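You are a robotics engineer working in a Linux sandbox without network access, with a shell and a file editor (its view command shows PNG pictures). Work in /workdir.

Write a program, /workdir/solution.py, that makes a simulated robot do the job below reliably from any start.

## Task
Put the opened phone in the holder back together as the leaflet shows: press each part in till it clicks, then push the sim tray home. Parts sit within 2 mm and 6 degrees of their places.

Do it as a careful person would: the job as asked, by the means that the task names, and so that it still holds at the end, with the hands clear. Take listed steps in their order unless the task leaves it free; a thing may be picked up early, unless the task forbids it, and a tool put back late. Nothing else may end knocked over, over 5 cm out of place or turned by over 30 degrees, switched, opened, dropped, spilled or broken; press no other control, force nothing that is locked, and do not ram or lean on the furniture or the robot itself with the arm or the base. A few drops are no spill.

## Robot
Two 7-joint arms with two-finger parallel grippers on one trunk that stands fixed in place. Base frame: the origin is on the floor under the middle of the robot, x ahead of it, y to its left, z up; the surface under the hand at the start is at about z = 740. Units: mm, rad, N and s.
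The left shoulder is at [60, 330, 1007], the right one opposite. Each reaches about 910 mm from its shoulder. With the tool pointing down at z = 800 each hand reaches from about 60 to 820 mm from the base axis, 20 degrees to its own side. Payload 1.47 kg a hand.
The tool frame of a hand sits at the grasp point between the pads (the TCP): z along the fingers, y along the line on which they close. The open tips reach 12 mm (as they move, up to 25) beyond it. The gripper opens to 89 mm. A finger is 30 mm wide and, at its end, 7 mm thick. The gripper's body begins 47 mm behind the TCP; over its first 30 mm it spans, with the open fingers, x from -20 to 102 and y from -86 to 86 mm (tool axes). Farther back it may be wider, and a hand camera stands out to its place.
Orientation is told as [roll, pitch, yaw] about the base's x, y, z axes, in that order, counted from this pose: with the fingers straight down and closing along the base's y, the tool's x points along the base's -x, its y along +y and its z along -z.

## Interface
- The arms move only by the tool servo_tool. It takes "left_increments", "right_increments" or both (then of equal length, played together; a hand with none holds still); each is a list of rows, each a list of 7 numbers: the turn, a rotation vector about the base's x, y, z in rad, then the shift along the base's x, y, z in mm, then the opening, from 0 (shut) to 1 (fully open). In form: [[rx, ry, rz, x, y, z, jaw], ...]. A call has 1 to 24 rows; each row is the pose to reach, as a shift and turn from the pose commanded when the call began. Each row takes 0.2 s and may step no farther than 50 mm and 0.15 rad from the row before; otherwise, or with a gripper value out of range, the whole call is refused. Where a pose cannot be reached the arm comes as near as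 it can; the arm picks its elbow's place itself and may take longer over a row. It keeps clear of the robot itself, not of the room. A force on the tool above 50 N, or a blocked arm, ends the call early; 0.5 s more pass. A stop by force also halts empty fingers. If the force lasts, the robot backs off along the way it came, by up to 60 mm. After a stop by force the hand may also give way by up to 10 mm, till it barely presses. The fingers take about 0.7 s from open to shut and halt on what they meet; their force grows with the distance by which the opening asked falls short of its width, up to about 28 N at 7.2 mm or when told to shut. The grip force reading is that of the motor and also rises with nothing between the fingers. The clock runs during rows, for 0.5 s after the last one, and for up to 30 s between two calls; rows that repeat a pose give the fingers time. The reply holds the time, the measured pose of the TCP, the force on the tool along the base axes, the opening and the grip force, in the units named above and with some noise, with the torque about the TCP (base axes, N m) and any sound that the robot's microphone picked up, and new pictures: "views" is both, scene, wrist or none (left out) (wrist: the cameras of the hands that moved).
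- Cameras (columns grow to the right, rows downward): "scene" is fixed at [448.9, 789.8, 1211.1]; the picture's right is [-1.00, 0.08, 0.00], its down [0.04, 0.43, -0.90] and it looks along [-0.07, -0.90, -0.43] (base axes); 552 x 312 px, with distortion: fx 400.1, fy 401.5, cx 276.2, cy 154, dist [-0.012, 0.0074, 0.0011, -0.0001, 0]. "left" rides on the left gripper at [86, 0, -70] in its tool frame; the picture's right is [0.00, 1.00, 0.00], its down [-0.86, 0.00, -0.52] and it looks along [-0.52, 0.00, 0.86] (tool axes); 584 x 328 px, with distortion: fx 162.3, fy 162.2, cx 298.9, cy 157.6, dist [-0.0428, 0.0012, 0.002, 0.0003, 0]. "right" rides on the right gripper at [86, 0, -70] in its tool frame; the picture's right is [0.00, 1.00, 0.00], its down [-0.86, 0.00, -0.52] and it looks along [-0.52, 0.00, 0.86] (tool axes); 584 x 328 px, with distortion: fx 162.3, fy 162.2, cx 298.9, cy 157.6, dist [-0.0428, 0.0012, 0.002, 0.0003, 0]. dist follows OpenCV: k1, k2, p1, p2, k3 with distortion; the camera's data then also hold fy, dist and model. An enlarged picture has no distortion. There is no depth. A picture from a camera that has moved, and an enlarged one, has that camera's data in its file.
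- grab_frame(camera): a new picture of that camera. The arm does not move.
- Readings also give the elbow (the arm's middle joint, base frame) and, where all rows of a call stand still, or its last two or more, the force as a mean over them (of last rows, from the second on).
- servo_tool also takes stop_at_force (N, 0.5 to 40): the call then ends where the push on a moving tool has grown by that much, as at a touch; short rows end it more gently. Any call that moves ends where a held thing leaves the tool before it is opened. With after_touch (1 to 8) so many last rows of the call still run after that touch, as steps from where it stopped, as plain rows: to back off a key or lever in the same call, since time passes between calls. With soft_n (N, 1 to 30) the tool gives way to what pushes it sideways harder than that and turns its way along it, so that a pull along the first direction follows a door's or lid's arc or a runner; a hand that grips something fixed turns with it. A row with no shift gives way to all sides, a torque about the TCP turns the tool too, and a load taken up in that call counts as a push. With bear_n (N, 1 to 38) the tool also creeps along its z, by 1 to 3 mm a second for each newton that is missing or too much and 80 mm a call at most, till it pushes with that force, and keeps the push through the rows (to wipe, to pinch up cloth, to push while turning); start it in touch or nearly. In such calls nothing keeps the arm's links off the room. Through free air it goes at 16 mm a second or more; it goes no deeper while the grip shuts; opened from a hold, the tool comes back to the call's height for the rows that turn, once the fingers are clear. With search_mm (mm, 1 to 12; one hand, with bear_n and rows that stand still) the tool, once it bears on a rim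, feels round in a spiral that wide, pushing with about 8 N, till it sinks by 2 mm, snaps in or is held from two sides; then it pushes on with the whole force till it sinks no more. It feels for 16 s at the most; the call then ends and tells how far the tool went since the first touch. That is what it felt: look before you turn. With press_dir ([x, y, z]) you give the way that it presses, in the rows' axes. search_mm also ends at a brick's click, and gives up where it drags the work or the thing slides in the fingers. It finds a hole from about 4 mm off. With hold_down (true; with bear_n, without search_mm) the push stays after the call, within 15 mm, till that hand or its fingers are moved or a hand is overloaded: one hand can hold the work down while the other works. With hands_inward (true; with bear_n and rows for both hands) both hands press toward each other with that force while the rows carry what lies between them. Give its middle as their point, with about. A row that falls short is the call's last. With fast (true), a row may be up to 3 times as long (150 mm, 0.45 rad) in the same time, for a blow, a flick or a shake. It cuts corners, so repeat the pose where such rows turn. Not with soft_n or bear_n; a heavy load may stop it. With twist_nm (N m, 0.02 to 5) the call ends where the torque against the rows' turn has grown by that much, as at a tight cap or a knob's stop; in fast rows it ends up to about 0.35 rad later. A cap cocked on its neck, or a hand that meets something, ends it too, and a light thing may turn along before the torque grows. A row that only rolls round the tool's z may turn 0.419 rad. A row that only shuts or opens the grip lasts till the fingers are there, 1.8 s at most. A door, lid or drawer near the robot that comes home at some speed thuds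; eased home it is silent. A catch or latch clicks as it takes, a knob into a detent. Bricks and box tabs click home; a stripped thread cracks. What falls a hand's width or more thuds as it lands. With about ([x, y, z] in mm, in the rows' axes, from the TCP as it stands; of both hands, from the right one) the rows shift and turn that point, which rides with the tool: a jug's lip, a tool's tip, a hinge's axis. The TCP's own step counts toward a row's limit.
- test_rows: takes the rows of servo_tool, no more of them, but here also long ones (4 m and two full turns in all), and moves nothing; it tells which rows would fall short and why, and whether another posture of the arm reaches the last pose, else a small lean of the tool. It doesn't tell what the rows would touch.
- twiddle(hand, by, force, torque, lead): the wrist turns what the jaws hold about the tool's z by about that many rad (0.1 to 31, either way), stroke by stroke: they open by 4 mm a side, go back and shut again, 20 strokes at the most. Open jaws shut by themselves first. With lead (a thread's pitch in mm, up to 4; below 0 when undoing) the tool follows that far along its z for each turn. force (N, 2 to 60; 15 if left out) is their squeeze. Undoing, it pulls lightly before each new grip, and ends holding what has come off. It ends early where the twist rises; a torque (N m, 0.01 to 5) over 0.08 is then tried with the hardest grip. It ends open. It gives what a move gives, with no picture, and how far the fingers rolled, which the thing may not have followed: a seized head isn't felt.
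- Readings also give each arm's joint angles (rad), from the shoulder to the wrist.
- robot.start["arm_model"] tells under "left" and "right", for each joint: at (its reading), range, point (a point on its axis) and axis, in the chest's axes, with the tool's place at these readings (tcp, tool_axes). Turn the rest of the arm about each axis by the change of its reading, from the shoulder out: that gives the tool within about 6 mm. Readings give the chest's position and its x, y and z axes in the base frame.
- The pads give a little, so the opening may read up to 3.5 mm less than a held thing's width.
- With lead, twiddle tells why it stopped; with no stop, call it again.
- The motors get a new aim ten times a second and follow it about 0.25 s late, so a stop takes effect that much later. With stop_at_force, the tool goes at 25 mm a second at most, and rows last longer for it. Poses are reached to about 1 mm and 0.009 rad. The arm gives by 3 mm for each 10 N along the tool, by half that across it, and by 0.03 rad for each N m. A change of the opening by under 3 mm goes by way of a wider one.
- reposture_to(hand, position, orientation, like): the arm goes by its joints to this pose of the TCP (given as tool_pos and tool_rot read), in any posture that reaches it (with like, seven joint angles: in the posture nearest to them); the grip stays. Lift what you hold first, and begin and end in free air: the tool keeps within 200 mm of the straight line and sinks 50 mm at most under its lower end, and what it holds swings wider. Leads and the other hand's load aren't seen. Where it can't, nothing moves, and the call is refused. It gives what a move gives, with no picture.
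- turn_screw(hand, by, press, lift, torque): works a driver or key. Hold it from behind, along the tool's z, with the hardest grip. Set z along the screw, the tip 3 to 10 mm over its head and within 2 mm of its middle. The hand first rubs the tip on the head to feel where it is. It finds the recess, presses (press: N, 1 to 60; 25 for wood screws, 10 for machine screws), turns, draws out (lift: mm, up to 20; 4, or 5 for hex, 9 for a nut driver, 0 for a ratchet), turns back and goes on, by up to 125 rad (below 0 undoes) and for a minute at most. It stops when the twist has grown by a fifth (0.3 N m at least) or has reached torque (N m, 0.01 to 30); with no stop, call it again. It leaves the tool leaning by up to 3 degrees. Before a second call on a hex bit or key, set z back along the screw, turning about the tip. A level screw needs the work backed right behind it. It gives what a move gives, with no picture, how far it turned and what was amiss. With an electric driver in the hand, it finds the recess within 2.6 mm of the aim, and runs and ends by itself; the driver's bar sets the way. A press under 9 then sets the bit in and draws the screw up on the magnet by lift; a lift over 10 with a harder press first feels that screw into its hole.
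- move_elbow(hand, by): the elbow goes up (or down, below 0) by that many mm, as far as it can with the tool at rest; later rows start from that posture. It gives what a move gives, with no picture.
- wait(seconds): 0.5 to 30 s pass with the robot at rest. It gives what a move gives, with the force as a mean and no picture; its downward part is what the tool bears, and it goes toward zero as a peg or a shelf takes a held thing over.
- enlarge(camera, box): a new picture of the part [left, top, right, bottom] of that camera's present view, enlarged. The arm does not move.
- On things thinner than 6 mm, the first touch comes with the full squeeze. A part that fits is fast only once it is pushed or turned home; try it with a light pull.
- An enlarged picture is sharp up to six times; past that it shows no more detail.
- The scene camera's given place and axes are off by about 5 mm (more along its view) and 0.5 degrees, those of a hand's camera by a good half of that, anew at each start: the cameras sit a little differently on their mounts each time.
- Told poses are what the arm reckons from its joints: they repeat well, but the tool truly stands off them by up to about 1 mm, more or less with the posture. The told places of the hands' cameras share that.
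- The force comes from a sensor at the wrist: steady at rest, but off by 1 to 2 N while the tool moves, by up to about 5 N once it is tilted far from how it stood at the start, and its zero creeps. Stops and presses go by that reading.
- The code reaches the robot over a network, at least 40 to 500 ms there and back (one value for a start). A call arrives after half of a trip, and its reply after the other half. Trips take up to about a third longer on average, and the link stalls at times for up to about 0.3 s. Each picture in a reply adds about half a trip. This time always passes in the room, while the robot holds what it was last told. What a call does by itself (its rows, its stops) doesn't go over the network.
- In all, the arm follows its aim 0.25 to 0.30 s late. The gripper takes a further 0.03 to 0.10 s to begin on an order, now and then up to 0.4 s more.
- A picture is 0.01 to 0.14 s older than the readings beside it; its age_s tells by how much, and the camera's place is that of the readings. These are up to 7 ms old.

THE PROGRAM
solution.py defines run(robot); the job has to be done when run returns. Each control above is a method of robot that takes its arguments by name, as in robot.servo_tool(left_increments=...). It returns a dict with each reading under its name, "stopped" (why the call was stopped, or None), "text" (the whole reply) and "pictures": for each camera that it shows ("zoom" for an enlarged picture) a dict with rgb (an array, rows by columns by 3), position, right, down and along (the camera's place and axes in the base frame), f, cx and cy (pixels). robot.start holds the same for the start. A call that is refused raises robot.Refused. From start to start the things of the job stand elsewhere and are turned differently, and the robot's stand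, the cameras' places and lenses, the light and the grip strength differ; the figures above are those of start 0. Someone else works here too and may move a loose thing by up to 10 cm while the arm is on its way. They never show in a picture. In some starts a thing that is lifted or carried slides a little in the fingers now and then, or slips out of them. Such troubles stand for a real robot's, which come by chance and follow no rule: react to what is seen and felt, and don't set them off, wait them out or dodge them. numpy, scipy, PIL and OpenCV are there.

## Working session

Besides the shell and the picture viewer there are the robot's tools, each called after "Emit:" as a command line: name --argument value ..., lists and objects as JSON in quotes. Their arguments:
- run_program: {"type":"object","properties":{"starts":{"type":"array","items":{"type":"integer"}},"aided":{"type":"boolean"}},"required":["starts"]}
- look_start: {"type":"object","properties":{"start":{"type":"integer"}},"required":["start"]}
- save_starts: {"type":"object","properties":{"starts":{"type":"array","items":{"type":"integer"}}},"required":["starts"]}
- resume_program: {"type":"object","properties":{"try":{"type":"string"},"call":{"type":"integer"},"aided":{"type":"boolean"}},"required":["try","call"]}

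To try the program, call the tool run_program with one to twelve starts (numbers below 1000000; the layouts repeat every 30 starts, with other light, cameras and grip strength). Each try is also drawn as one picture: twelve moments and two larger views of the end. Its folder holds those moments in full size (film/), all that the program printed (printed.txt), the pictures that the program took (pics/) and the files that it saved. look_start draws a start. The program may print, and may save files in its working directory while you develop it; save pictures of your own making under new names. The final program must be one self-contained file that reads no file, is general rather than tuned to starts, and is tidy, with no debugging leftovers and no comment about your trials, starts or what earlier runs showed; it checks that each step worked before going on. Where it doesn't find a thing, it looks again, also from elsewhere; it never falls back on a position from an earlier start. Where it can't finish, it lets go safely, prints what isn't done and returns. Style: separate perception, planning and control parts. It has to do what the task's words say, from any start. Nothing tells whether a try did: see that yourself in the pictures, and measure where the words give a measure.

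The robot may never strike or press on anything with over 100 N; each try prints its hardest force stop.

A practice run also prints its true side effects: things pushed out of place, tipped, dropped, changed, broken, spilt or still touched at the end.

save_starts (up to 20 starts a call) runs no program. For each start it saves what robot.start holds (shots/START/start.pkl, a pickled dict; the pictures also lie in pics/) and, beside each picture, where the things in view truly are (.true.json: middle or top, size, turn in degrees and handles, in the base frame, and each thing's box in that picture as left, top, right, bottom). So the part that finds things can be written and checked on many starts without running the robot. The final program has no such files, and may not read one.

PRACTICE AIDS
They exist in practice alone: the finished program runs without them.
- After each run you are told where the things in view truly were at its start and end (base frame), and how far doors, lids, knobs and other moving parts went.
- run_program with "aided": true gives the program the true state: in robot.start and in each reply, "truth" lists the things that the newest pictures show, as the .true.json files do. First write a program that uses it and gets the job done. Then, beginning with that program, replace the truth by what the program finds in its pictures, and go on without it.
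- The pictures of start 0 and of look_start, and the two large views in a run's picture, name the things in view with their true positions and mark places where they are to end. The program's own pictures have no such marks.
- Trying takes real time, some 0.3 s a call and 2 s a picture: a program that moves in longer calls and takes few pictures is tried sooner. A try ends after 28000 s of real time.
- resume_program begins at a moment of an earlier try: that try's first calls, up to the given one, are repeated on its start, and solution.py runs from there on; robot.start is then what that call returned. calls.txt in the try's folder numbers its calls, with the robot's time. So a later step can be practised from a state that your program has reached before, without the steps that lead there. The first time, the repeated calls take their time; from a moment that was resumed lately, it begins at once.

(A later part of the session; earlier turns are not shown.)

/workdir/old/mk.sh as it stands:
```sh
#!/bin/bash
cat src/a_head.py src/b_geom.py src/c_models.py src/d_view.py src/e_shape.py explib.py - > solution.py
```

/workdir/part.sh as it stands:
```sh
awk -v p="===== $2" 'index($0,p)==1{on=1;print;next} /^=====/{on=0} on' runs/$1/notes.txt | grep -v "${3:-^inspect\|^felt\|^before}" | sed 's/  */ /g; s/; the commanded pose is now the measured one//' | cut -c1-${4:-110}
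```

```bash
cd /workdir && F="^inspect\|^felt\|^survey\|^suspect\|^confirm\|^hunt\|^mat\|^before"; ./part.sh 055_start506 ribbon "$F\|^blot\|both" 125 | head -24; echo; ./part.sh 055_start502 "sim tray" "^felt" 110 | head -24; echo;  ./part.sh 055_start487 shield "$F\|^blot\|both" 125 | head -20
```

```text
===== ribbon 967/705s
overview ribbon #100
grip 12.10 5.0 30
* DROP 0.85 -7
RETRY dropped on purpose
approach ribbon [-0.1 -0.6 0. -0. 0. 0.1] s0.68 c0.98 [0.23 0.88 0.73] #102
in phone ribbon [ 0.3 12.6 -0. 9.5 -0.6 3.2] s0.49 c0.13 #103
* found [-14.77 45.46 11.29] tilt 0 err [-0. 1. 0.] true tilt 0 792s
* shoved [-28.67 -4.33 0. ] [-28.61 -3.92 0.19] [-0.4 -0.8 0.9]
* found [-17.39 44.86 11.06] tilt 180 err [-1. 1. 0.] true tilt 0 857s
* shoved [-28.67 -4.35 -0. ] [-28.58 -4.45 -0.11] [-0.1 -0.3 1.2]
* found [-17.71 45.06 11.35] tilt 0 err [0. 1. 0.] true tilt 0 932s
* shoved [-28.67 -4.36 -0. ] [-4.2 -0.5 0.7] [ 1.8 -0.5 1. ]
RETRY it is stuck
* found [-17.73 45.42 11.29] tilt 0 err [-0. 1. 0.] true tilt 0 987s
* shoved [-28.63 -4.62 0. ] [-29.09 -4.25 -0.11] [ 0. -1.1 0.6]
* found [-17.81 45.59 11.4 ] tilt 0 err [-0. 1. 0.] true tilt 0 1023s
* shoved [-28.63 -4.63 0. ] [-28.71 -4.24 0.29] [ 0.1 -1. 0.7]
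* found [-17.72 45.44 11.32] tilt 0 err [-0. 1. 0.] true tilt 0 1073s
* shoved [-28.63 -4.61 -0. ] [-28.71 -3.75 -0.21] [ 0.6 -0.9 0.6]
* found [-17.87 45.42 11. ] tilt 180 err [-0. 1. -0.] true tilt 0 1108s
* shoved [-28.63 -4.6 -0. ] [-28.86 -4.91 -0.01] [-0.1 -0.8 0.8]
* found [-18.06 46.33 10.93] tilt 0 err [-0. 1. -0.] true tilt 0 1164s
* shoved [-59. 0.04 0. ] [-4.7 3.3 2. ] [ 1.3 -0.9 0.7]

===== sim tray 1741/1214s
inspect sim tray [-2.5 -3.7 0. 0. 0. -0.4] s0.21 c0.62 #155
survey right mat [ 589.3 -396.5 740.4 -8.9] s1.00 c0.90
inspect sim tray [-8.3 -2.9 -0.2 0. 0. -0.4] s0.18 c0.66 #156
hunt sim tray #157
mat [ 0.6 -1.2 -0. 0. 0. -0. ] s1.00 c0.89
blot 0.36 [ 693.59 -492.64 749.4 ]
suspect sim tray [ 705.7 -482.8 741.5 -1.1] s0.32 c0.85 87.38 #158
suspect sim tray [ 681.7 -505.8 754.7 -9.1] s0.35 c0.20 0.00 #159
suspect sim tray [ 515.8 -314.7 740.4 -8.9] s0.32 c0.72 75.89 #160
suspect sim tray [ 517.8 -314.6 744.2 -173.1] s0.65 c1.00 57.26 #161
suspect sim tray [ 510.2 -306.2 749.3 -99.8] s0.34 c0.72 79.42 #162
suspect sim tray [ 516.3 -312.4 749.7 -3.7] s0.66 c1.00 82.06 #163
suspect sim tray [ 510.4 -317.7 757.4 -101.8] s0.32 c0.42 9.60 #164
suspect sim tray [ 510.7 -306.7 740.8 -85.8] s0.60 c1.00 89.58 #165
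hunt sim tray #166
blot 1.43 [ 334.54 -369.18 749.4 ]
blot 1.38 [ 699.2 -499.35 749.4 ]
blot 1.28 [ 331.41 -189.73 749.4 ]
suspect sim tray [ 335.6 -375.6 751.1 166.7] s0.46 c0.76 124.55 #167
suspect sim tray [ 330.6 -357.3 745.3 -0.3] s0.62 c1.00 77.45 #168
suspect sim tray [ 337.5 -380.7 741.5 179.9] s0.26 c0.22 0.00 #169
suspect sim tray [ 335.9 -365.6 750.3 -3.5] s0.53 c1.00 82.77 #170
suspect sim tray [ 322.2 -378.7 742.8 128.9] s0.19 c0.12 0.00 #171

===== shield 811/709s
overview shield #109
grip 44.00 7.7 0
* DROP 0.25 -5
RETRY dropped on purpose
* found [ -42.88 -149.22 8.91] tilt 18 err [1. 1. 0.] true tilt 18 763s
* pinch 15 50.56 [ 566.31 -240.91 771.12 -178.78] to [ 658.82 -109.29 775.36 0.04]
* pinch short by 4.08 slack 4.20
grip 40.40 0.1 46
RETRY it did not stay in the fingers
* found [ -42.97 -150.26 9.55] tilt 18 err [1. 0. 1.] true tilt 18 814s
* pinch 16 50.56 [ 562.08 -241.45 771.64 -178.98] to [ 658.82 -109.29 775.36 0.04]
* pinch short by 2.95 slack 4.20
grip 40.40 0.2 47
RETRY it did not stay in the fingers
* found [ -43.21 -152.75 10.44] tilt 18 err [1. 1. 1.] true tilt 18 864s
* pinch 19 64.47 [ 554.83 -244.5 769.92 -173.61] to [ 658.82 -109.29 775.36 0.04]
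* pinch short by 2.73 slack 4.20
grip 40.40 0.9 62
 ! stopped in row 3 (right hand): the held thing left the tool [13.13 -4.35 -5.86 0. 0. -0. ] 40.00 [ 0.89 0.87 -0.35 2.49 0.
```

```bash
cd /workdir && wc -l src/* && cat mk.sh
```

```text
Run042: ribbon sometimes turns 10 deg at release and STILL CLICKS (must verify pose after the click); finger drag holds torsion (rotate the finger to rotate the part)
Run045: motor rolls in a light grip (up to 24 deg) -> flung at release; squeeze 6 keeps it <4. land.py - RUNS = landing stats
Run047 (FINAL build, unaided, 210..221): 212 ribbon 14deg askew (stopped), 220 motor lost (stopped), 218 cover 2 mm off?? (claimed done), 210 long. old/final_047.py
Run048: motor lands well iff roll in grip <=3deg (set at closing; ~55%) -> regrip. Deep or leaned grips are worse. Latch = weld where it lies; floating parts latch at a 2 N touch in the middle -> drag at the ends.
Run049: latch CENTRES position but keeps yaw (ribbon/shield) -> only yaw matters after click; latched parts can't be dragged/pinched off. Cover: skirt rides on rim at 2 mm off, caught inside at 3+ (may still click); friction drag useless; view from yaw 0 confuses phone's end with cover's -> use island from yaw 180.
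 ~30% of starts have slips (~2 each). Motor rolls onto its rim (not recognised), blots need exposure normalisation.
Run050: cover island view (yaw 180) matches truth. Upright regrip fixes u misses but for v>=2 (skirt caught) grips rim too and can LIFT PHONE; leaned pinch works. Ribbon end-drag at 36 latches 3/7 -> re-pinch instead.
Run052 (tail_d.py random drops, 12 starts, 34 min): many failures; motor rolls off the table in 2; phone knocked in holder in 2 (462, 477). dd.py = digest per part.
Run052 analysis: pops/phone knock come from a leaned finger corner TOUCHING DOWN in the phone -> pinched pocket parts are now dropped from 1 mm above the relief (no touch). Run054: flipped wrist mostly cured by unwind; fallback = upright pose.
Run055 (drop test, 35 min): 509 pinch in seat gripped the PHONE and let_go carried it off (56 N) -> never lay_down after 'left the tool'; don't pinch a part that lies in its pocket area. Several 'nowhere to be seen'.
   15 src/a_head.py
   66 src/b_geom.py
   96 src/c_models.py
   64 src/d_view.py
  196 src/e_shape.py
  153 src/f_locate.py
  392 src/g_plan.py
  192 src/h_arm.py
  276 src/i_job.py
  396 src/j_fit.py
   30 src/k_run.py
 1876 total
#!/bin/bash
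cat src/[a-y]_*.py devlib.py - > solution.py
```

```bash
cd /workdir && cat src/j*
```

```text
# ---------------------------------------------------------------------------------------------------------------------
# The job: handling the parts
# ---------------------------------------------------------------------------------------------------------------------

SQUEEZE = {"vibration motor": 6, "battery": 3.5, "cover": 4}  # else 2.5; a firm grip keeps the round motor level
ATTEMPTS = 14
SLOT_SEARCH = sorted(product((0, 1.1, -1.1), (0, 0.4, -0.4, 0.8, -0.8, 1.3, -1.3)),  # along the phone, and up
                     key=lambda step: np.hypot(0.7 * step[0], step[1]))


class Handler(Finder):
    """Grips, carries, lays down, draws along and presses the part."""

    def reach_for(self, pose, grip):
        """Lower the open fingers round the part, after a last look at it. Gives its pose."""
        arm, part = self.arm, self.part
        up = np.cross(np.cross((pose * grip.hand).axes[:, 1], [0, 0, 1]), (pose * grip.hand).axes[:, 1])
        rise = 16 - min(part.hold[2] + 3, 0) + self.shape.radius * np.sin(pose.tilt)
        self.go((pose * grip.hand).shifted(rise * up), grip.width + 14)
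        view = arm.look(at(*pose.origin), self.shape.radius + 5)
        match = locate(view, self.shape, pose, 4, 0.05 if part.symmetry else 0, (1, 1, 0.02, 1e-3, 1e-3, 0.05))
        note("before grip", part.name, match, view, pose)
        if match.score > 0.6 - 0.12 * (not grip.slack) and match.colour > 0.45:
            pose = match.pose
        elif not grip.slack:
            raise Trouble("it is no longer where it was")
        hand = pose * grip.hand
        above = hand.shifted(up * (grip.slack and grip.slack + 2))
        if arm.move(above, pace=3.5, opening=grip.width + 7, stop_at_force=3):
            raise Trouble("the fingers met something on their way down")
        if grip.slack:
            arm.feel(hand.origin - arm.aim.origin)
            note("* pinch short by", (arm.pose.origin - hand.origin) @ up, "slack", grip.slack)
        else:
            arm.settle(hand, (0.6, 0.6, 0.5))
        return pose

    def lift(self, grip, held):
        arm = self.arm
        note("grip", arm.gap, arm.read("grip_force"), round(np.degrees(grip.hand.tilt)))
        self.held = held
        arm.move(*(arm.aim.raised(up) for up in (4, 8, 20)), pace=12, rest=0)
        if not arm.holds(grip.width):
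            raise Trouble("it did not stay in the fingers")

    def see_gripped(self, guess, sag):
        """A picture of the part between the fingers, and its pose there."""
        view = self.arm.look(guess, self.shape.radius + 3)
        match = locate(view, self.shape, guess, 4, 0, (2, 2, sag, 0.1, 0.2, 0.05))
        note("gripped", self.part.name, match, view, guess)
        if match.score < 0.5:
            raise Trouble("it is not to be seen between the fingers")
        return view, match.pose

    def shut_flat(self, pose, grip):
        """Shut the fingers on the part, again and again till it does not tip. Gives its picture and its pose."""
        for _ in range(6):
            self.arm.ease_fingers(grip.width - SQUEEZE.get(self.part.name, 2.5))
            view, seen = self.see_gripped(pose, 3)
            if abs(seen.axes[:, 2] @ self.arm.pose.axes[:, 1]) < 0.045:
                return view, seen
            self.arm.ease_fingers(grip.width + 4)
        raise Trouble("it tips over in the fingers")

    def pick(self, pose, grip):
        pose = self.reach_for(pose, grip)
        if self.part is MOTOR and not grip.slack:  # held tipped, it would be flung aside when let go
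            self.shut_flat(pose, grip)
        else:
            self.arm.ease_fingers(grip.width - SQUEEZE.get(self.part.name, 2.5) - (1.2 if grip.slack else 0))
        held = self.arm.pose.inverse() * pose
        held.origin[1] = grip.hand.inverse().origin[1]
        self.lift(grip, held)

    def release(self):
        arm = self.arm
        self.held = None
        arm.ease_fingers(arm.gap + 5)
        arm.move(arm.aim.raised(4), arm.aim.raised(30), pace=16)

    def approach(self, hand):
        """Carry the part to a hand pose in the phone's frame, and measure the phone from there or from aside."""
        for aside in (0, 30, 60, 90, 120):
            stand = hand.shifted([0, aside * self.reach.outward, aside / 4])
            marks = self.marks_in_sight(stand, stand * self.held, self.arm.gap)
            if marks and self.reach.allows(self.phone * stand):
                self.go(self.phone * stand)
                if self.refresh_phone(marks):
                    break
        if not self.arm.is_at(self.phone * hand, 6):
            self.go(self.phone * hand)

    def set_down(self, grip, place):
        """Line the held part up over a place, lower it till it or the fingers touch, and let it go.

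        Leaning fingers stop short over a pocket: their corner would spring the parts beside it.
        """
        arm = self.arm
        self.see_in_hand(grip)
        now = arm.pose * self.held
        over = at(*place.origin[:2], now.origin[2] - 3, place.yaw)
        hand = over * self.held.inverse()
        if now.tilt < 0.06 or not self.reach.allows(hand, hand.raised(-10)):
            hand = over * now.levelled().inverse() * arm.pose
        arm.move(hand, pace=4, stop_at_force=4)
        aim, drop = hand, over.origin[2] - place.origin[2] + 3
        if grip.slack and self.part not in (RIBBON, COVER, TRAY):
            drop = min(drop - 5, self.relief().clearance(hand, arm.gap + 5) - 1.2)
        for _ in range(4):
            touched = arm.feel([0, 0, hand.origin[2] - drop - arm.aim.origin[2]], 1.5)
            miss = (arm.pose.origin - hand.origin) * [1, 1, 0]
            note("down", bool(arm.reply["stopped"]), miss, (arm.pose * self.held).origin[2] - place.origin[2])
            if not arm.holds(grip.width):
                raise Trouble("it left the fingers")
            if np.linalg.norm(miss) < 0.4:
                break
            aim = aim.shifted(-0.3 * miss)
            arm.move(Frame([*aim.origin[:2], arm.pose.origin[2] + 3], hand.axes), pace=4)
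        if grip.slack and touched:
            arm.move(arm.aim.raised(0.7))
        self.release()

    def lay_down(self):
        """Put the held part down on the mat, as nearly right side up as the hand can turn it."""
        arm = self.arm
        hand, place = plan_laying(self.reach, self.relief(), self.mat, self.part, arm.pose, self.held, arm.gap)
        note("* lay down", place, np.degrees(place.tilt), np.degrees((hand * self.held).tilt), "hand", hand, np.degrees(hand.tilt))
        self.go(hand.raised(18))
        arm.move(hand.raised(7), pace=4, stop_at_force=4)
        arm.feel([0, 0, -12], 1.5)
        note("* touched", arm.pose.origin - hand.origin, arm.gap)
        self.whereabouts = place
        self.release()

    def drag(self, spot, shift, swing=0.0, force=4.0):
        """Bear with a fingertip on a spot of a part that lies in the phone, and draw and turn the part with it."""
        arm = self.arm
        self.touch(spot, 4.5)
        pressed, pivot = arm.aim.raised(-GIVE * force), at(*spot)
        lag = (0.4 + 0.07 * force) * shift / max(np.linalg.norm(shift), 1)
        goal = pivot.shifted(shift + lag) * at(yaw=swing) * pivot.inverse() * pressed
        arm.move(pressed, goal, pace=1.5, stop_at_force=force + 6)
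        note("* dragged", force, shift, np.degrees(swing), arm.read("wrist_force"), bool(arm.reply["stopped"]))
        arm.move(arm.aim.raised(2 + GIVE * force), arm.aim.raised(14 + GIVE * force), pace=12, rest=0)

    def shove(self, hand, shift):
        """Lower the shut fingers to just above the ground at that pose, and push what lies before them by the shift."""
        arm = self.arm
        self.go(hand.raised(20), 0)
        if arm.move(hand.raised(3), pace=4, stop_at_force=4):
            raise Trouble("the fingers met something on their way down")
        start = arm.aim.raised(0.5) if arm.feel([0, 0, -4]) else hand.raised(0.7)
        stuck = arm.move(start, start.shifted(shift), pace=4, stop_at_force=8) and arm.is_at(start, 12)
        note("* shoved", shift, arm.pose.origin - start.origin, arm.read("wrist_force"))
        back = arm.aim.shifted(-5 * shift / np.linalg.norm(shift))
        arm.move(back, back.raised(12), pace=8, rest=0)
        if stuck:
            raise Trouble("it is stuck")

    def press(self, part, forces=(5, 9)):
        """Press on a part in the phone, harder each time, till it clicks."""
        arm, owed = self.arm, self.progress.owed
        crown = (self.phone * part.seat).place(part.crown)
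        self.touch(crown + [0, 0, 1], 4, 3)
        note("press", 3, arm.pose.place(CORNER)[2] - crown[2], self.progress.owed)
        for force in forces:
            if self.progress.owed < max(owed, 1):
                break
            arm.feel([0, 0, -3 - 0.7 * force], force)
            note("press", force, arm.pose.place(CORNER)[2] - crown[2], self.progress.owed)
        arm.move(arm.aim.raised(12), pace=6, rest=0)

    def let_go(self):
        """After a mishap, empty the hand where that does no harm."""
        arm = self.arm
        if self.held and arm.grips:
            with suppress(Trouble):
                self.lay_down()
        if self.held and arm.grips:
            arm.feel([0, 0, self.table - arm.pose.origin[2]], 2, 4)
        if self.held:
            self.whereabouts, self.held = (arm.pose * self.held).levelled(), None
        arm.move(arm.aim.raised(2), opening=arm.gap + 5, rest=3)


class Fitter(Handler):
    """Brings one part after another home, whatever happens to it on the way."""

    def fit(self, part):
        self.part, self.whereabouts, failures, losses = part, None, 0, 0
        self.progress.owed, self.progress.pops = int(part is not TRAY), 0
        if part is COVER:  # it will hide the phone
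            self.face_seat()
            self.refresh_phone(phone_with(self.progress.fitted))
        for _ in range(ATTEMPTS):
            try:
                if self.advance(self.find(failures), failures):
                    self.progress.fitted.append(part)
                    return
                failures = 0
            except Trouble as trouble:
                note("RETRY", trouble)
                reason, failures, losses = trouble, failures + 1, losses + isinstance(trouble, Lost)
                if losses == 2 or isinstance(trouble, Jammed):
                    raise
                self.let_go()
        raise Trouble(reason if failures else "it does not come to lie as it should")

    def find(self, failures):
        """The part's pose. A quick look serves where it lies on its pedestal or in its place; else it is hunted for."""
        part, last, pose = self.part, self.whereabouts, None
        if last is None or failures % 3 != 2 and lies_at(part, last, self.mat * part.rest, 3, 0.08):
            pose = self.find_on_mat()
            if pose:
                self.overviews[PARTS.index(part)] = self.overlook()
                note("overview", part.name, self.overviews[PARTS.index(part)])
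        elif failures % 3 != 2 and part is not TRAY and lies_at(part, last, self.seat, NEAR, 0.1):
            pose = self.find_in_phone(last.yaw)
        elif not failures and abs(last.tilt - QUARTER) < 0.1:
            pose = self.confirm(self.shape, last)
        self.whereabouts = pose or self.hunt((last or self.mat * part.rest).origin)
        return self.whereabouts

    def advance(self, pose, failures):
        """Take the next step with the part at that pose, another one after each failure. Tells whether it is home."""
        part = self.part
        if part is not TRAY and lies_at(part, pose, self.seat, NEAR, 0.6):
            if self.progress.owed <= 0 or failures % 3 != 2 and fit_to_bed(part, offset(part, pose, self.seat)):
                self.bed_in(pose, *((0.6, (5, 9, 15)) if failures else (1.5, (5, 9))))
                return True
        rest = self.mat * part.rest
        if lies_at(part, pose, rest, 5, 0.08) and abs(pose.origin[2] - rest.origin[2]) < 3 and failures % 3 != 2:
            pose = rest * offset(part, pose, rest)
            if part is TRAY:
                return self.fit_tray(pose)
            plans = [(plan_grip(self.reach, part, pose, self.seat), self.seat)]
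        else:
            plans = plan_pinches(self.reach, self.relief(), part, pose, rest if part is TRAY else self.seat)
        if not plans or failures % 5 == 4:
            shoves = plan_shoves(self.reach, self.relief(), part, pose)
            if shoves:
                self.shove(*shoves[failures % len(shoves)])
            elif np.all(abs(self.phone.read(pose.origin)) < (80, 38, 14)):
                inward = (self.phone.origin - pose.origin) * [1, 1, 0]
                self.drag(pose.place(box_points(self.shape, 0)).max(0), 12 * inward / np.linalg.norm(inward))
            else:
                raise Trouble("the fingers cannot get at it")
            return False
        grip, place = plans[3 * max(failures - 1, 0) % len(plans)]
        if grip.slack:
            note("* pinch", len(plans), np.degrees((pose * grip.hand).tilt), pose * grip.hand, "to", place)
        self.pick(pose, grip)
        self.deliver(grip, place)
        return False

    def deliver(self, grip, place):
        """Take the held part to its place in the phone, or the sim tray to its pedestal, or lay it down."""
        if place is None:
            self.lay_down()
        elif self.part is TRAY:
            self.go((place * grip.hand).raised(14))
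            self.set_down(grip, place)
            self.whereabouts = None
        else:
            seat = self.phone.inverse() * place
            self.approach((seat * grip.hand).raised(14))
            self.set_down(grip, self.phone * seat * at(*MISS.pop(self.part.name, ())))
            self.whereabouts = self.phone * seat

    def draw_in(self, pose, tolerance):
        """Bring a part that lies near its place into it."""
        part = self.part
        for force in (4, 4, 5, 7, None):
            local = offset(part, pose, self.seat).levelled()
            self.whereabouts = at(*self.seat.origin, pose.yaw - local.yaw)
            if self.progress.owed <= 0 or lined_up(part, local, tolerance) or sits(part, local) and not force:
                return
            if not force:
                raise Trouble("it does not slide into its place")
            spot = (self.seat * local).place(part.crown)
            self.drag(spot, (self.seat.place(part.crown) - spot) * [1, 1, 0], -local.yaw, force)
            pose = self.find_in_phone(self.whereabouts.yaw)
            if pose is None:
                raise Trouble("it has gone astray")

    def bed_in(self, pose, tolerance, forces):
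        """Bring the part into its place and press it till it clicks."""
        part = self.part
        self.draw_in(pose, tolerance)
        self.press(part, forces)
        self.refasten()
        if self.progress.owed > 0:
            raise Trouble("it does not click")
        if part in UNGUIDED:
            looks = (self.find_in_phone(self.whereabouts.yaw) for _ in range(3))
            if not any(pose and sits(part, offset(part, pose, self.seat)) for pose in looks):
                raise Jammed("it has clicked in askew")

    def refasten(self):
        """Press again what has been heard to spring out, beginning with the parts nearest to the one in work."""
        def distance(part):
            apart = abs(part.seat.read(self.part.seat.origin)[:2]) - SHAPES[part.name].half
            return np.linalg.norm(np.maximum(apart, 0))

        for part in sorted(reversed(self.progress.fitted), key=distance):
            if 0 < self.progress.owed <= self.progress.pops:
                self.press(part)

    # --- the sim tray

    def grip_tray(self, pose, grip):
        """Grip the tray flat and lift it. Gives how far off the camera is when it judges its distance by its size."""
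        pose = self.reach_for(pose, grip)
        view, seen = self.shut_flat(pose, grip)
        flat = view.slide(seen, pose.origin[2])
        bias = (flat.origin - seen.origin) @ self.arm.pose.axes
        self.lift(grip, self.arm.pose.inverse() * flat)
        return bias

    def feel_cover(self, grip):
        """The height of the phone's floor, by a touch on the cover with the tips that reach below the held tray."""
        arm = self.arm
        tips = [[x, 0, -tip_depth(grip.width)] for x in (-FINGER, FINGER)]
        hand = self.phone * at(TRAY.seat.origin[0]) * grip.hand
        hand = hand.raised(self.phone.origin[2] + COVER_TOP - hand.place(tips)[:, 2].min())
        self.go(hand.raised(9))
        arm.move(hand.raised(4), pace=4, stop_at_force=4)
        if not arm.feel([0, 0, -8]):
            raise Trouble("the fingers did not feel the cover")
        return arm.pose.place(tips)[:, 2].min() - COVER_TOP

    def slide_in(self, grip, bias):
        """Feed the held tray into its slot till the fingers are nearly at the phone. Gives its pose there."""
        def feed(distance, force):
            arm.feel(distance * inward, force)
            note("slot", mouth.read((arm.pose * self.held).origin), arm.read("wrist_force"))
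            return mouth.read((arm.pose * self.held).origin)[1]

        arm = self.arm
        floor = self.feel_cover(grip)
        self.approach(MOUTH * at(0, -8) * self.held.inverse())
        note("floor felt - seen", floor - self.phone.origin[2])
        self.phone = at(*self.phone.origin[:2], floor, self.phone.yaw)
        seen = self.see_gripped(arm.pose * self.held.shifted(-bias), 1)[1]
        self.held = (arm.pose.inverse() * seen).shifted(bias)
        mouth, inward = self.phone * MOUTH, self.phone.axes[:, 1]
        for aside, height in SLOT_SEARCH:
            hand = mouth * at(aside, -4, height) * self.held.inverse()
            arm.move(hand, pace=4)
            arm.settle(hand, (0.35, 1, 0.2), hop=-3 * inward)
            depth = feed(11, 1.5)
            for _ in range(2):
                if 1.2 < depth < 5:  # caught on the edge of the floor inside
                    arm.move(arm.aim.shifted(-0.7 * inward).raised(0.35))
                    depth = feed(5, 3)
            if depth > 5 and feed(13.5 - depth, 3) > 10:
                return arm.pose * self.held
            arm.move(arm.aim.shifted(-(mouth.read((arm.pose * self.held).origin)[1] + 4) * inward), pace=3)
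            if not arm.holds(grip.width):
                raise Trouble("it left the fingers")
        raise Trouble("it does not enter its slot")

    def push_tray(self, height, lean, force):
        """Push on the end of the tray, lightly: a hard push at the phone's side would spring the cover."""
        arm, inward = self.arm, self.phone.axes[:, 1]
        hand = self.phone * at(TRAY.seat.origin[0], -SIDE - 22, height, -QUARTER, max(lean, 0.3)) * at(*-CORNER)
        self.go(hand, 0)
        arm.settle(hand, (2, 2, 0.3), hop=-3 * inward)
        arm.feel(25 * inward, force, 1.2)
        note("pushed", -SIDE - self.phone.read(arm.pose.place(CORNER))[1], self.phone.read(arm.pose.place(CORNER))[2] - height)
        arm.move(arm.aim.shifted(-20 * inward), pace=8)

    def see_overhang(self):
        slot = self.phone * at(TRAY.seat.origin[0], -SIDE - 8)
        self.face(slot.origin, 55)
        view = self.arm.look(slot, 24)
        note("* overhang", "-", view, tray_overhang(view, self.phone), dict(phone=(self.phone.origin, self.phone.axes)))
        return tray_overhang(view, self.phone)

    def fit_tray(self, pose):
        arm = self.arm
        grip = plan_grip(self.reach, TRAY, pose, self.phone * MOUTH * at(0, 15))
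        tray = self.slide_in(grip, self.grip_tray(pose, grip))
        height, self.held, self.whereabouts = self.phone.read(tray.origin)[2] - 0.3, None, tray
        arm.ease_fingers(grip.width + 8)
        arm.move(*(arm.aim.shifted(-back * self.phone.axes[:, 1]) for back in (6, 20)), pace=8)
        if self.see_overhang() < 6:
            raise Trouble("it did not stay in its slot")
        for force, lower in ((3, 0), (3, 0.7), (4, 0), (6, 0.7), (9, 0)):
            self.refasten()
            self.push_tray(height - lower, grip.hand.tilt, force)
            if self.see_overhang() < 0.8 and self.progress.owed <= 0:
                return True
        raise Jammed("it does not go home")
```

```bash
cd /workdir && cat src/i* src/k*
```

```text
# ---------------------------------------------------------------------------------------------------------------------
# The job: finding things
# ---------------------------------------------------------------------------------------------------------------------

MISS = {}


def note(*words):
    pass


class Finder:
    """Finds things with one arm. The arms reckon places a little differently, so each keeps its own measurements."""

    def __init__(self, robot, side, progress):
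        self.arm, self.progress = Arm(robot, side, progress), progress
        self.reach = self.arm.reach
        self.rest = self.reach.facing((540, 450 * self.reach.outward, TABLE + 170))
        self.phone = self.mat = None
        self.part = None         # the part being worked on
        self.whereabouts = None  # where it was last, once it is off its pedestal
        self.held = None         # its pose in the hand's frame, while it is held
        self.overviews = {}      # the mat and the phone, as they were before each part was picked up

    @property
    def table(self):
        return TABLE if self.phone is None else self.phone.origin[2] - PHONE_FLOOR

    @property
    def shape(self):
        return SHAPES[self.part.name]

    @property
    def seat(self):
        return self.phone * self.part.seat

    @property
    def middle(self):
        return at(*(self.phone.origin + self.mat.origin)[:2] / 2, self.table)

    def relief(self):
        return Relief(self.phone, self.mat, self.arm.side, self.progress.fitted, PARTS[PARTS.index(self.part) + 1:])

    def go(self, goal, opening=None):
        """Travel clear above everything on the table."""
        load = [self.held.place(box_points(self.shape))] if self.held else []
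        self.arm.travel(goal, self.table + (43 if load else 51), load, opening)

    def park(self):
        self.go(self.rest, OPEN)

    def view_from(self, point, height, yaw=0.0):
        """Bring the open hand over a point, or as near to that as it reaches upright."""
        self.go(self.reach.upright((point[0], point[1], self.table + height), yaw), OPEN)

    def face(self, point, distance, yaw=0.0):
        """Point the open hand at a point, from that far above it."""
        self.go(self.reach.lean_to((0, 0, -distance), self.reach.facing(point, yaw)), OPEN)

    def touch(self, point, slack, force=2.0, yaw=0.0):
        """Lower a corner of the shut fingers onto a point whose height is known within the slack. Gives its height."""
        pose = self.reach.lean_to(CORNER, self.reach.facing(point, yaw), PRESS_LEAN)
        self.go(pose.raised(slack + 6), 0)
        self.arm.move(pose.raised(slack), pace=4, stop_at_force=4)
        if not self.arm.feel([0, 0, -2 * slack - force], force):
            raise Trouble("the fingers felt nothing there")
        return self.arm.pose.place(CORNER)[2]

    def survey(self, name, z, near, yaw=0.0):
        """Find the phone or a mat in wide pictures, from several places if need be."""
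        centre = near
        for shift in ((-120, 0), (-120, 0), (-200, 90), (-200, -90), (0, 0), (-60, 120), (-60, -120)):
            self.view_from(at(*centre[:2], 0, yaw).place([*shift, 0]), 230, yaw)
            match = locate(self.arm.look_around(), SHAPES[name], at(*near[:2], z), 260, np.pi, count=5)
            note("survey", name, match)
            if match.score > 0.55 and match.colour > 0.55:
                return match.pose
            centre = match.pose.origin if centre is near else near
        raise Trouble(f"the {name} is not to be seen")

    def measure_phone(self):
        """Find the phone, and from it how the camera sits on the hand."""
        arm = self.arm
        for swing in (0, 0.25, -0.25):
            rough = self.progress.phone = self.survey("phone", TABLE + PHONE_FLOOR, self.progress.phone.origin)
            views = []
            for back, height, yaw in ((95, 130, 0), (13, 90, 2.5), (13, 90, 1.0), (13, 90, -0.7)):
                self.view_from(rough.place([-back, 0, 0]), height, (yaw + swing) * self.reach.outward)
                views.append(arm.look(rough * at(-13), 52))
            seen = locate(views[-1], SHAPES["battery bed"], rough, 16, 0.06, (9, 9, 9, 1e-3, 1e-3, 0.1)).pose
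            mount, phone, agreement = calibrate(views, rough, self.touch(seen.place([-30, 0, 0]), 10))
            note("phone", phone, mount * [1, 1, 1, 1e3, 1e3, 1e3], agreement)
            if agreement > 0.75:
                arm.mount, self.phone = mount, phone
                return
        raise Trouble("the pictures of the phone do not agree")

    def marks_in_sight(self, hand, part, gap):
        """The phone's marks that are not hidden with the hand and the part at these poses in the phone's frame."""
        marks, eye = phone_with(self.progress.fitted), self.arm.eye.nudged(self.arm.mount).origin
        half = self.shape.body.length / 2, self.shape.body.width / 2
        shown = marks.only(lambda points: unhidden(hand.read(points), eye, gap, hand.inverse() * part, half))
        return shown if len(shown.points) > 0.3 * len(marks.points) and self.part is not COVER else None

    def refresh_phone(self, marks):
        """Measure the phone anew, since the arm's reckoning shifts with its posture. Tells whether it was seen."""
        view = self.arm.look_at(self.phone.place(marks.outline), 8)
        starts = [self.phone * at(u, v) for u, v in ((0, 0), (2.5, 0), (-2.5, 0), (0, 2.5), (0, -2.5))]
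        match = max((fit([view], marks, start, self.phone, (3, 3, 3, 0.003, 0.003, 0.01)) for start in starts),
                    key=lambda match: match.score)
        note("approach", self.part.name, match, view, self.phone, dict(shown=marks.outline, n=len(self.progress.fitted)), self.arm.read("joint angles")[:3])
        if match.score > 0.5:
            self.phone = match.pose.levelled()
        return match.score > 0.5

    def inspect(self, guess):
        """Look closely at the part's pedestal, and feel how high the part lies. Gives its pose, or None."""
        part = self.part
        self.face(guess.origin, 55)
        view = self.arm.look(guess, self.shape.radius + 10)
        match = locate(view, self.shape, guess, 10, 0.12 if part.symmetry else 0, (20, 20, 1, 1e-3, 1e-3, 0.5))
        note("inspect", part.name, match, view, guess)
        if not convincing(match):
            return None
        pose = view.slide(match.pose, self.touch(match.pose.place(part.crown), 4.5) - part.crown[2])
        note("felt", pose.origin[2] - self.table, "seen", match.pose.origin[2] - self.table)
        pose = fit([view], self.shape, pose, pose, LYING).pose
        self.mat = self.mat.shifted(pose.origin - guess.origin)
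        return pose

    def find_on_mat(self):
        """The pose of the part on its pedestal, or None. Where it is not, the mat may have been moved."""
        pose = self.mat and self.inspect(self.mat * self.part.rest)
        if pose is None:
            last = self.mat or self.phone.shifted([0, 240 * self.reach.outward, 0])
            seen = self.survey(f"{self.arm.side} mat", self.table, last.origin, QUARTER * self.reach.outward)
            self.mat = seen * at(yaw=wrap(seen.yaw - last.yaw, QUARTER) + last.yaw - seen.yaw)
            pose = self.inspect(self.mat * self.part.rest)
        return pose

    def face_seat(self):
        """Look down on the part's place; on that of the cover from the end with the lenses, which show how it lies."""
        self.face(self.seat.origin, 55, np.pi * (self.part is COVER))

    def find_in_phone(self, yaw):
        """The pose of the part where it lies near its place with about that yaw, or None."""
        arm, part, shape = self.arm, self.part, self.shape
        self.face_seat()
        marks = self.marks_in_sight(self.phone.inverse() * arm.pose, part.seat.raised(2), OPEN)
        if marks:
            self.refresh_phone(marks)
        guess = (self.seat * at(yaw=yaw - self.seat.yaw)).raised(1.2 if self.progress.owed > 0 else 0.2)
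        view = arm.look(guess, shape.radius + NEAR)
        if part is COVER:  # its outline runs into the phone's
            shape = LENSES
        else:
            shape = shape.only(lambda points: view.covers(self.phone.raised(RIM), (75, 35), guess.place(points)))
        match = locate(view, shape, guess, NEAR, 0.35 if part.symmetry else 0, (9, 9, 0.25, 0.1, 0.1, 0.3), 4)
        note("in phone", part.name, match, view, guess)
        return match.pose if convincing(match) else None

    def overlook(self):
        """A picture of the mat, the phone and all that lies round them."""
        self.face(self.middle.origin, 240)
        return self.arm.look_at(self.middle.place(list(product((-170, 170), (-230, 230), [0]))))

    def outlooks(self, points, yaws, back=0):
        """Where to hold the hand over, that far back from the points, to see them from those yaws; free views first."""
        relief, eye = self.relief(), self.arm.eye.raised(55).origin
        middle = np.maximum(points.mean(0), [-np.inf, -np.inf, self.table + 8])
        spots = [self.reach.facing(at(*middle, yaw).place([-back, 0, 0]), yaw) for yaw in yaws]
        return sorted((spot for spot in spots if relief.clearance(spot.raised(55), OPEN) > 3),
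                      key=lambda spot: max(relief.hides(spot.place(eye), points), 0.1))

    def confirm(self, shape, pose):
        """Look closely at what may be the shape, from two sides. Gives its pose, or None if it is something else."""
        if pose.tilt > 0.5:
            yaws = np.arctan2(*-pose.axes[1::-1, 2]) + np.array([-0.55, 0.55, 0, -1.1, 1.1])
        else:
            yaws = np.array([0, 1.4, 2.3, 3.2, 4.1, 4.9]) * self.reach.outward
        views = []
        for spot in self.outlooks(pose.place(shape.outline), yaws, 55 * (pose.tilt > 1.1))[:2]:
            self.face(spot.origin, 55, spot.yaw)
            views.append(self.arm.look(at(*pose.origin), shape.radius + 14))
            starts = [pose, *search(views[-1], shape, pose, 14, 0.2, 2)]
            match = refit(views[-1:], shape, starts + [start * at(yaw=np.pi) for start in starts[1:2]], (8, 5, 3, 3))
            note("confirm", self.part.name, match, views[-1], pose, dict(under=shape is not self.shape))
            if not convincing(match):
                return None
            pose, first = match.pose, pose
        if len(views) < 2:
            return None
        match = refit(views, shape, [crossing(views, first, pose)], (8, 5, 3, 3))
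        note("* both", self.part.name, match, match.pose.origin[2] - self.table, np.degrees(match.pose.tilt))
        grounded = self.relief().bears(match.pose.place(box_points(shape, count=9)))
        return match.pose if grounded and convincing(match, 0.5, 0.62) else None

    def identify(self, point, pair):
        """The pose of the part if it lies near the point, on its top, its back or its side; else None.

        An empty pocket looks much like a part's back, so that counts only where a pair of overviews shows a change.
        """
        for spot in self.outlooks(point + box_points(self.shape, 0, 5), np.array([0, 2.1, 4.2]) * self.reach.outward):
            self.face(spot.origin, 55 + self.shape.radius / 2, spot.yaw)
            view, scores = self.arm.look(at(*point), self.shape.radius + 18), [0]
            for shape, side in ((self.shape, at()), (self.shape.underside(), OVER)):
                match = recognise(view, shape, point)
                note("suspect", self.part.name, match, view, np.degrees(match.pose.tilt), dict(under=side is OVER, point=point))
                pose = convincing(match, 0.68) and self.confirm(shape, match.pose)
                if pose and (side is not OVER or not pair or has_changed(pair, pose.place(shape.spots))):
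                    return pose * side
                scores.append(match.score * (match.colour > 0.1 and not pose))
            if max(scores) < 0.5:
                break
        return None

    def suspects(self, point, pair):
        """Where the part may have got to: first where something has changed, then where something stands out."""
        def spots(earlier, view, plane, radius, covered):
            def wanted(points):
                hidden = np.any([view.covers(frame, half, points) for frame, half in covered], axis=0)
                return ~hidden & (points[..., 0] > TABLE_FRONT) & (self.phone.read(points)[..., 0] < LEAFLET - 40)

            found = blots(view, earlier, self.shape, plane.raised(9), radius, wanted)
            return [self.relief().sighted(view.camera.origin, spot) for spot in islice(found, 3)]

        def pedestals(parts):
            return [(self.mat * part.rest, SHAPES[part.name].half + 3) for part in parts if part.side == self.arm.side]

        index, phone = PARTS.index(self.part), (self.phone.raised(RIM), (84, 40))
        if pair:
            known = pedestals([self.part]) if index in self.overviews else [phone, *pedestals(PARTS[:index + 1])]
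            yield from spots(*pair, self.middle, 300, known)
        for spot in (point, (self.mat * self.part.rest).origin):
            yield [*spot[:2], self.relief().height(spot)[0] + 2]
        bolts = [(self.phone * at(0, v, -20), (11, 11)) for v in (-73, 73)]
        for yaw in (QUARTER * self.reach.outward, 0):
            self.face([*point[:2], self.table], 260, yaw)
            view = self.arm.look(at(*point[:2], self.table), 200)
            note("hunt", self.part.name, view)
            known = [phone, *bolts, *pedestals(PARTS[index + 1:])]
            yield from spots(None, view, at(*point[:2], self.table), 200, known)

    def hunt(self, point):
        """The pose of the part, which was last known to be at a point."""
        pair, tried = None, []
        if self.overviews:
            pair = self.overviews.get(PARTS.index(self.part), self.overviews[min(self.overviews)]), self.overlook()
            note("hunt", self.part.name, pair[1])
            seen = locate(pair[1], SHAPES[f"{self.arm.side} mat"], self.mat, 110, 0.6)
            note("mat", seen, self.mat)
            if convincing(seen) and np.hypot(*(seen.pose.origin - self.mat.origin)[:2]) > 4:
                self.mat = seen.pose
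        for spot in map(np.array, self.suspects(point, pair)):
            if all(np.linalg.norm((spot - other)[:2]) > 6 for other in tried):
                tried.append(spot)
                pose = self.identify(spot, pair)
                if pose:
                    return pose
        raise Lost("it is nowhere to be seen")

    def see_in_hand(self, grip):
        """See how the part sits between the fingers. It may have slid down in them."""
        if not self.arm.holds(grip.width):
            raise Trouble("it left the fingers")
        guess = self.arm.pose * self.held
        view = self.arm.look(guess, self.shape.radius + 6)
        along = 1.5 - abs(self.held.axes[1, :2])
        firm, slid = (locate(view, self.shape, guess, 5, 0, (*along * give, 0.7 * give, 0.1, 0.1, 0.02))
                      for give in (1, 4))
        match = slid if slid.score > firm.score + 0.08 else firm
        note("in hand", self.part.name, match, view, guess, "slid" * (match is slid))
        if match.score > 0.5:
            self.held = self.arm.pose.inverse() * match.pose


def assemble(hands):
    for hand in hands.values():
        hand.arm.unwind(hand.rest)
        hand.park()
    working = None
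    for side, part in [(side, None) for side in hands] + [(part.side, part) for part in PARTS]:
        if working and working is not hands[side]:
            working.park()
        working = hands[side]
        if part:
            working.fit(part)
        else:
            working.measure_phone()


def run(robot):
    progress = Progress()
    hands = {side: Fitter(robot, side, progress) for side in ("right", "left")}
    try:
        assemble(hands)
        print("The phone is back together.")
    except Trouble as trouble:
        undone = [part.name for part in PARTS if part not in progress.fitted]
        print(f"Stopped at the {undone[0]}: {trouble}. Not done: {', '.join(undone)}.")
    for hand in hands.values():
        with suppress(Trouble):
            hand.let_go()
            hand.park()
```

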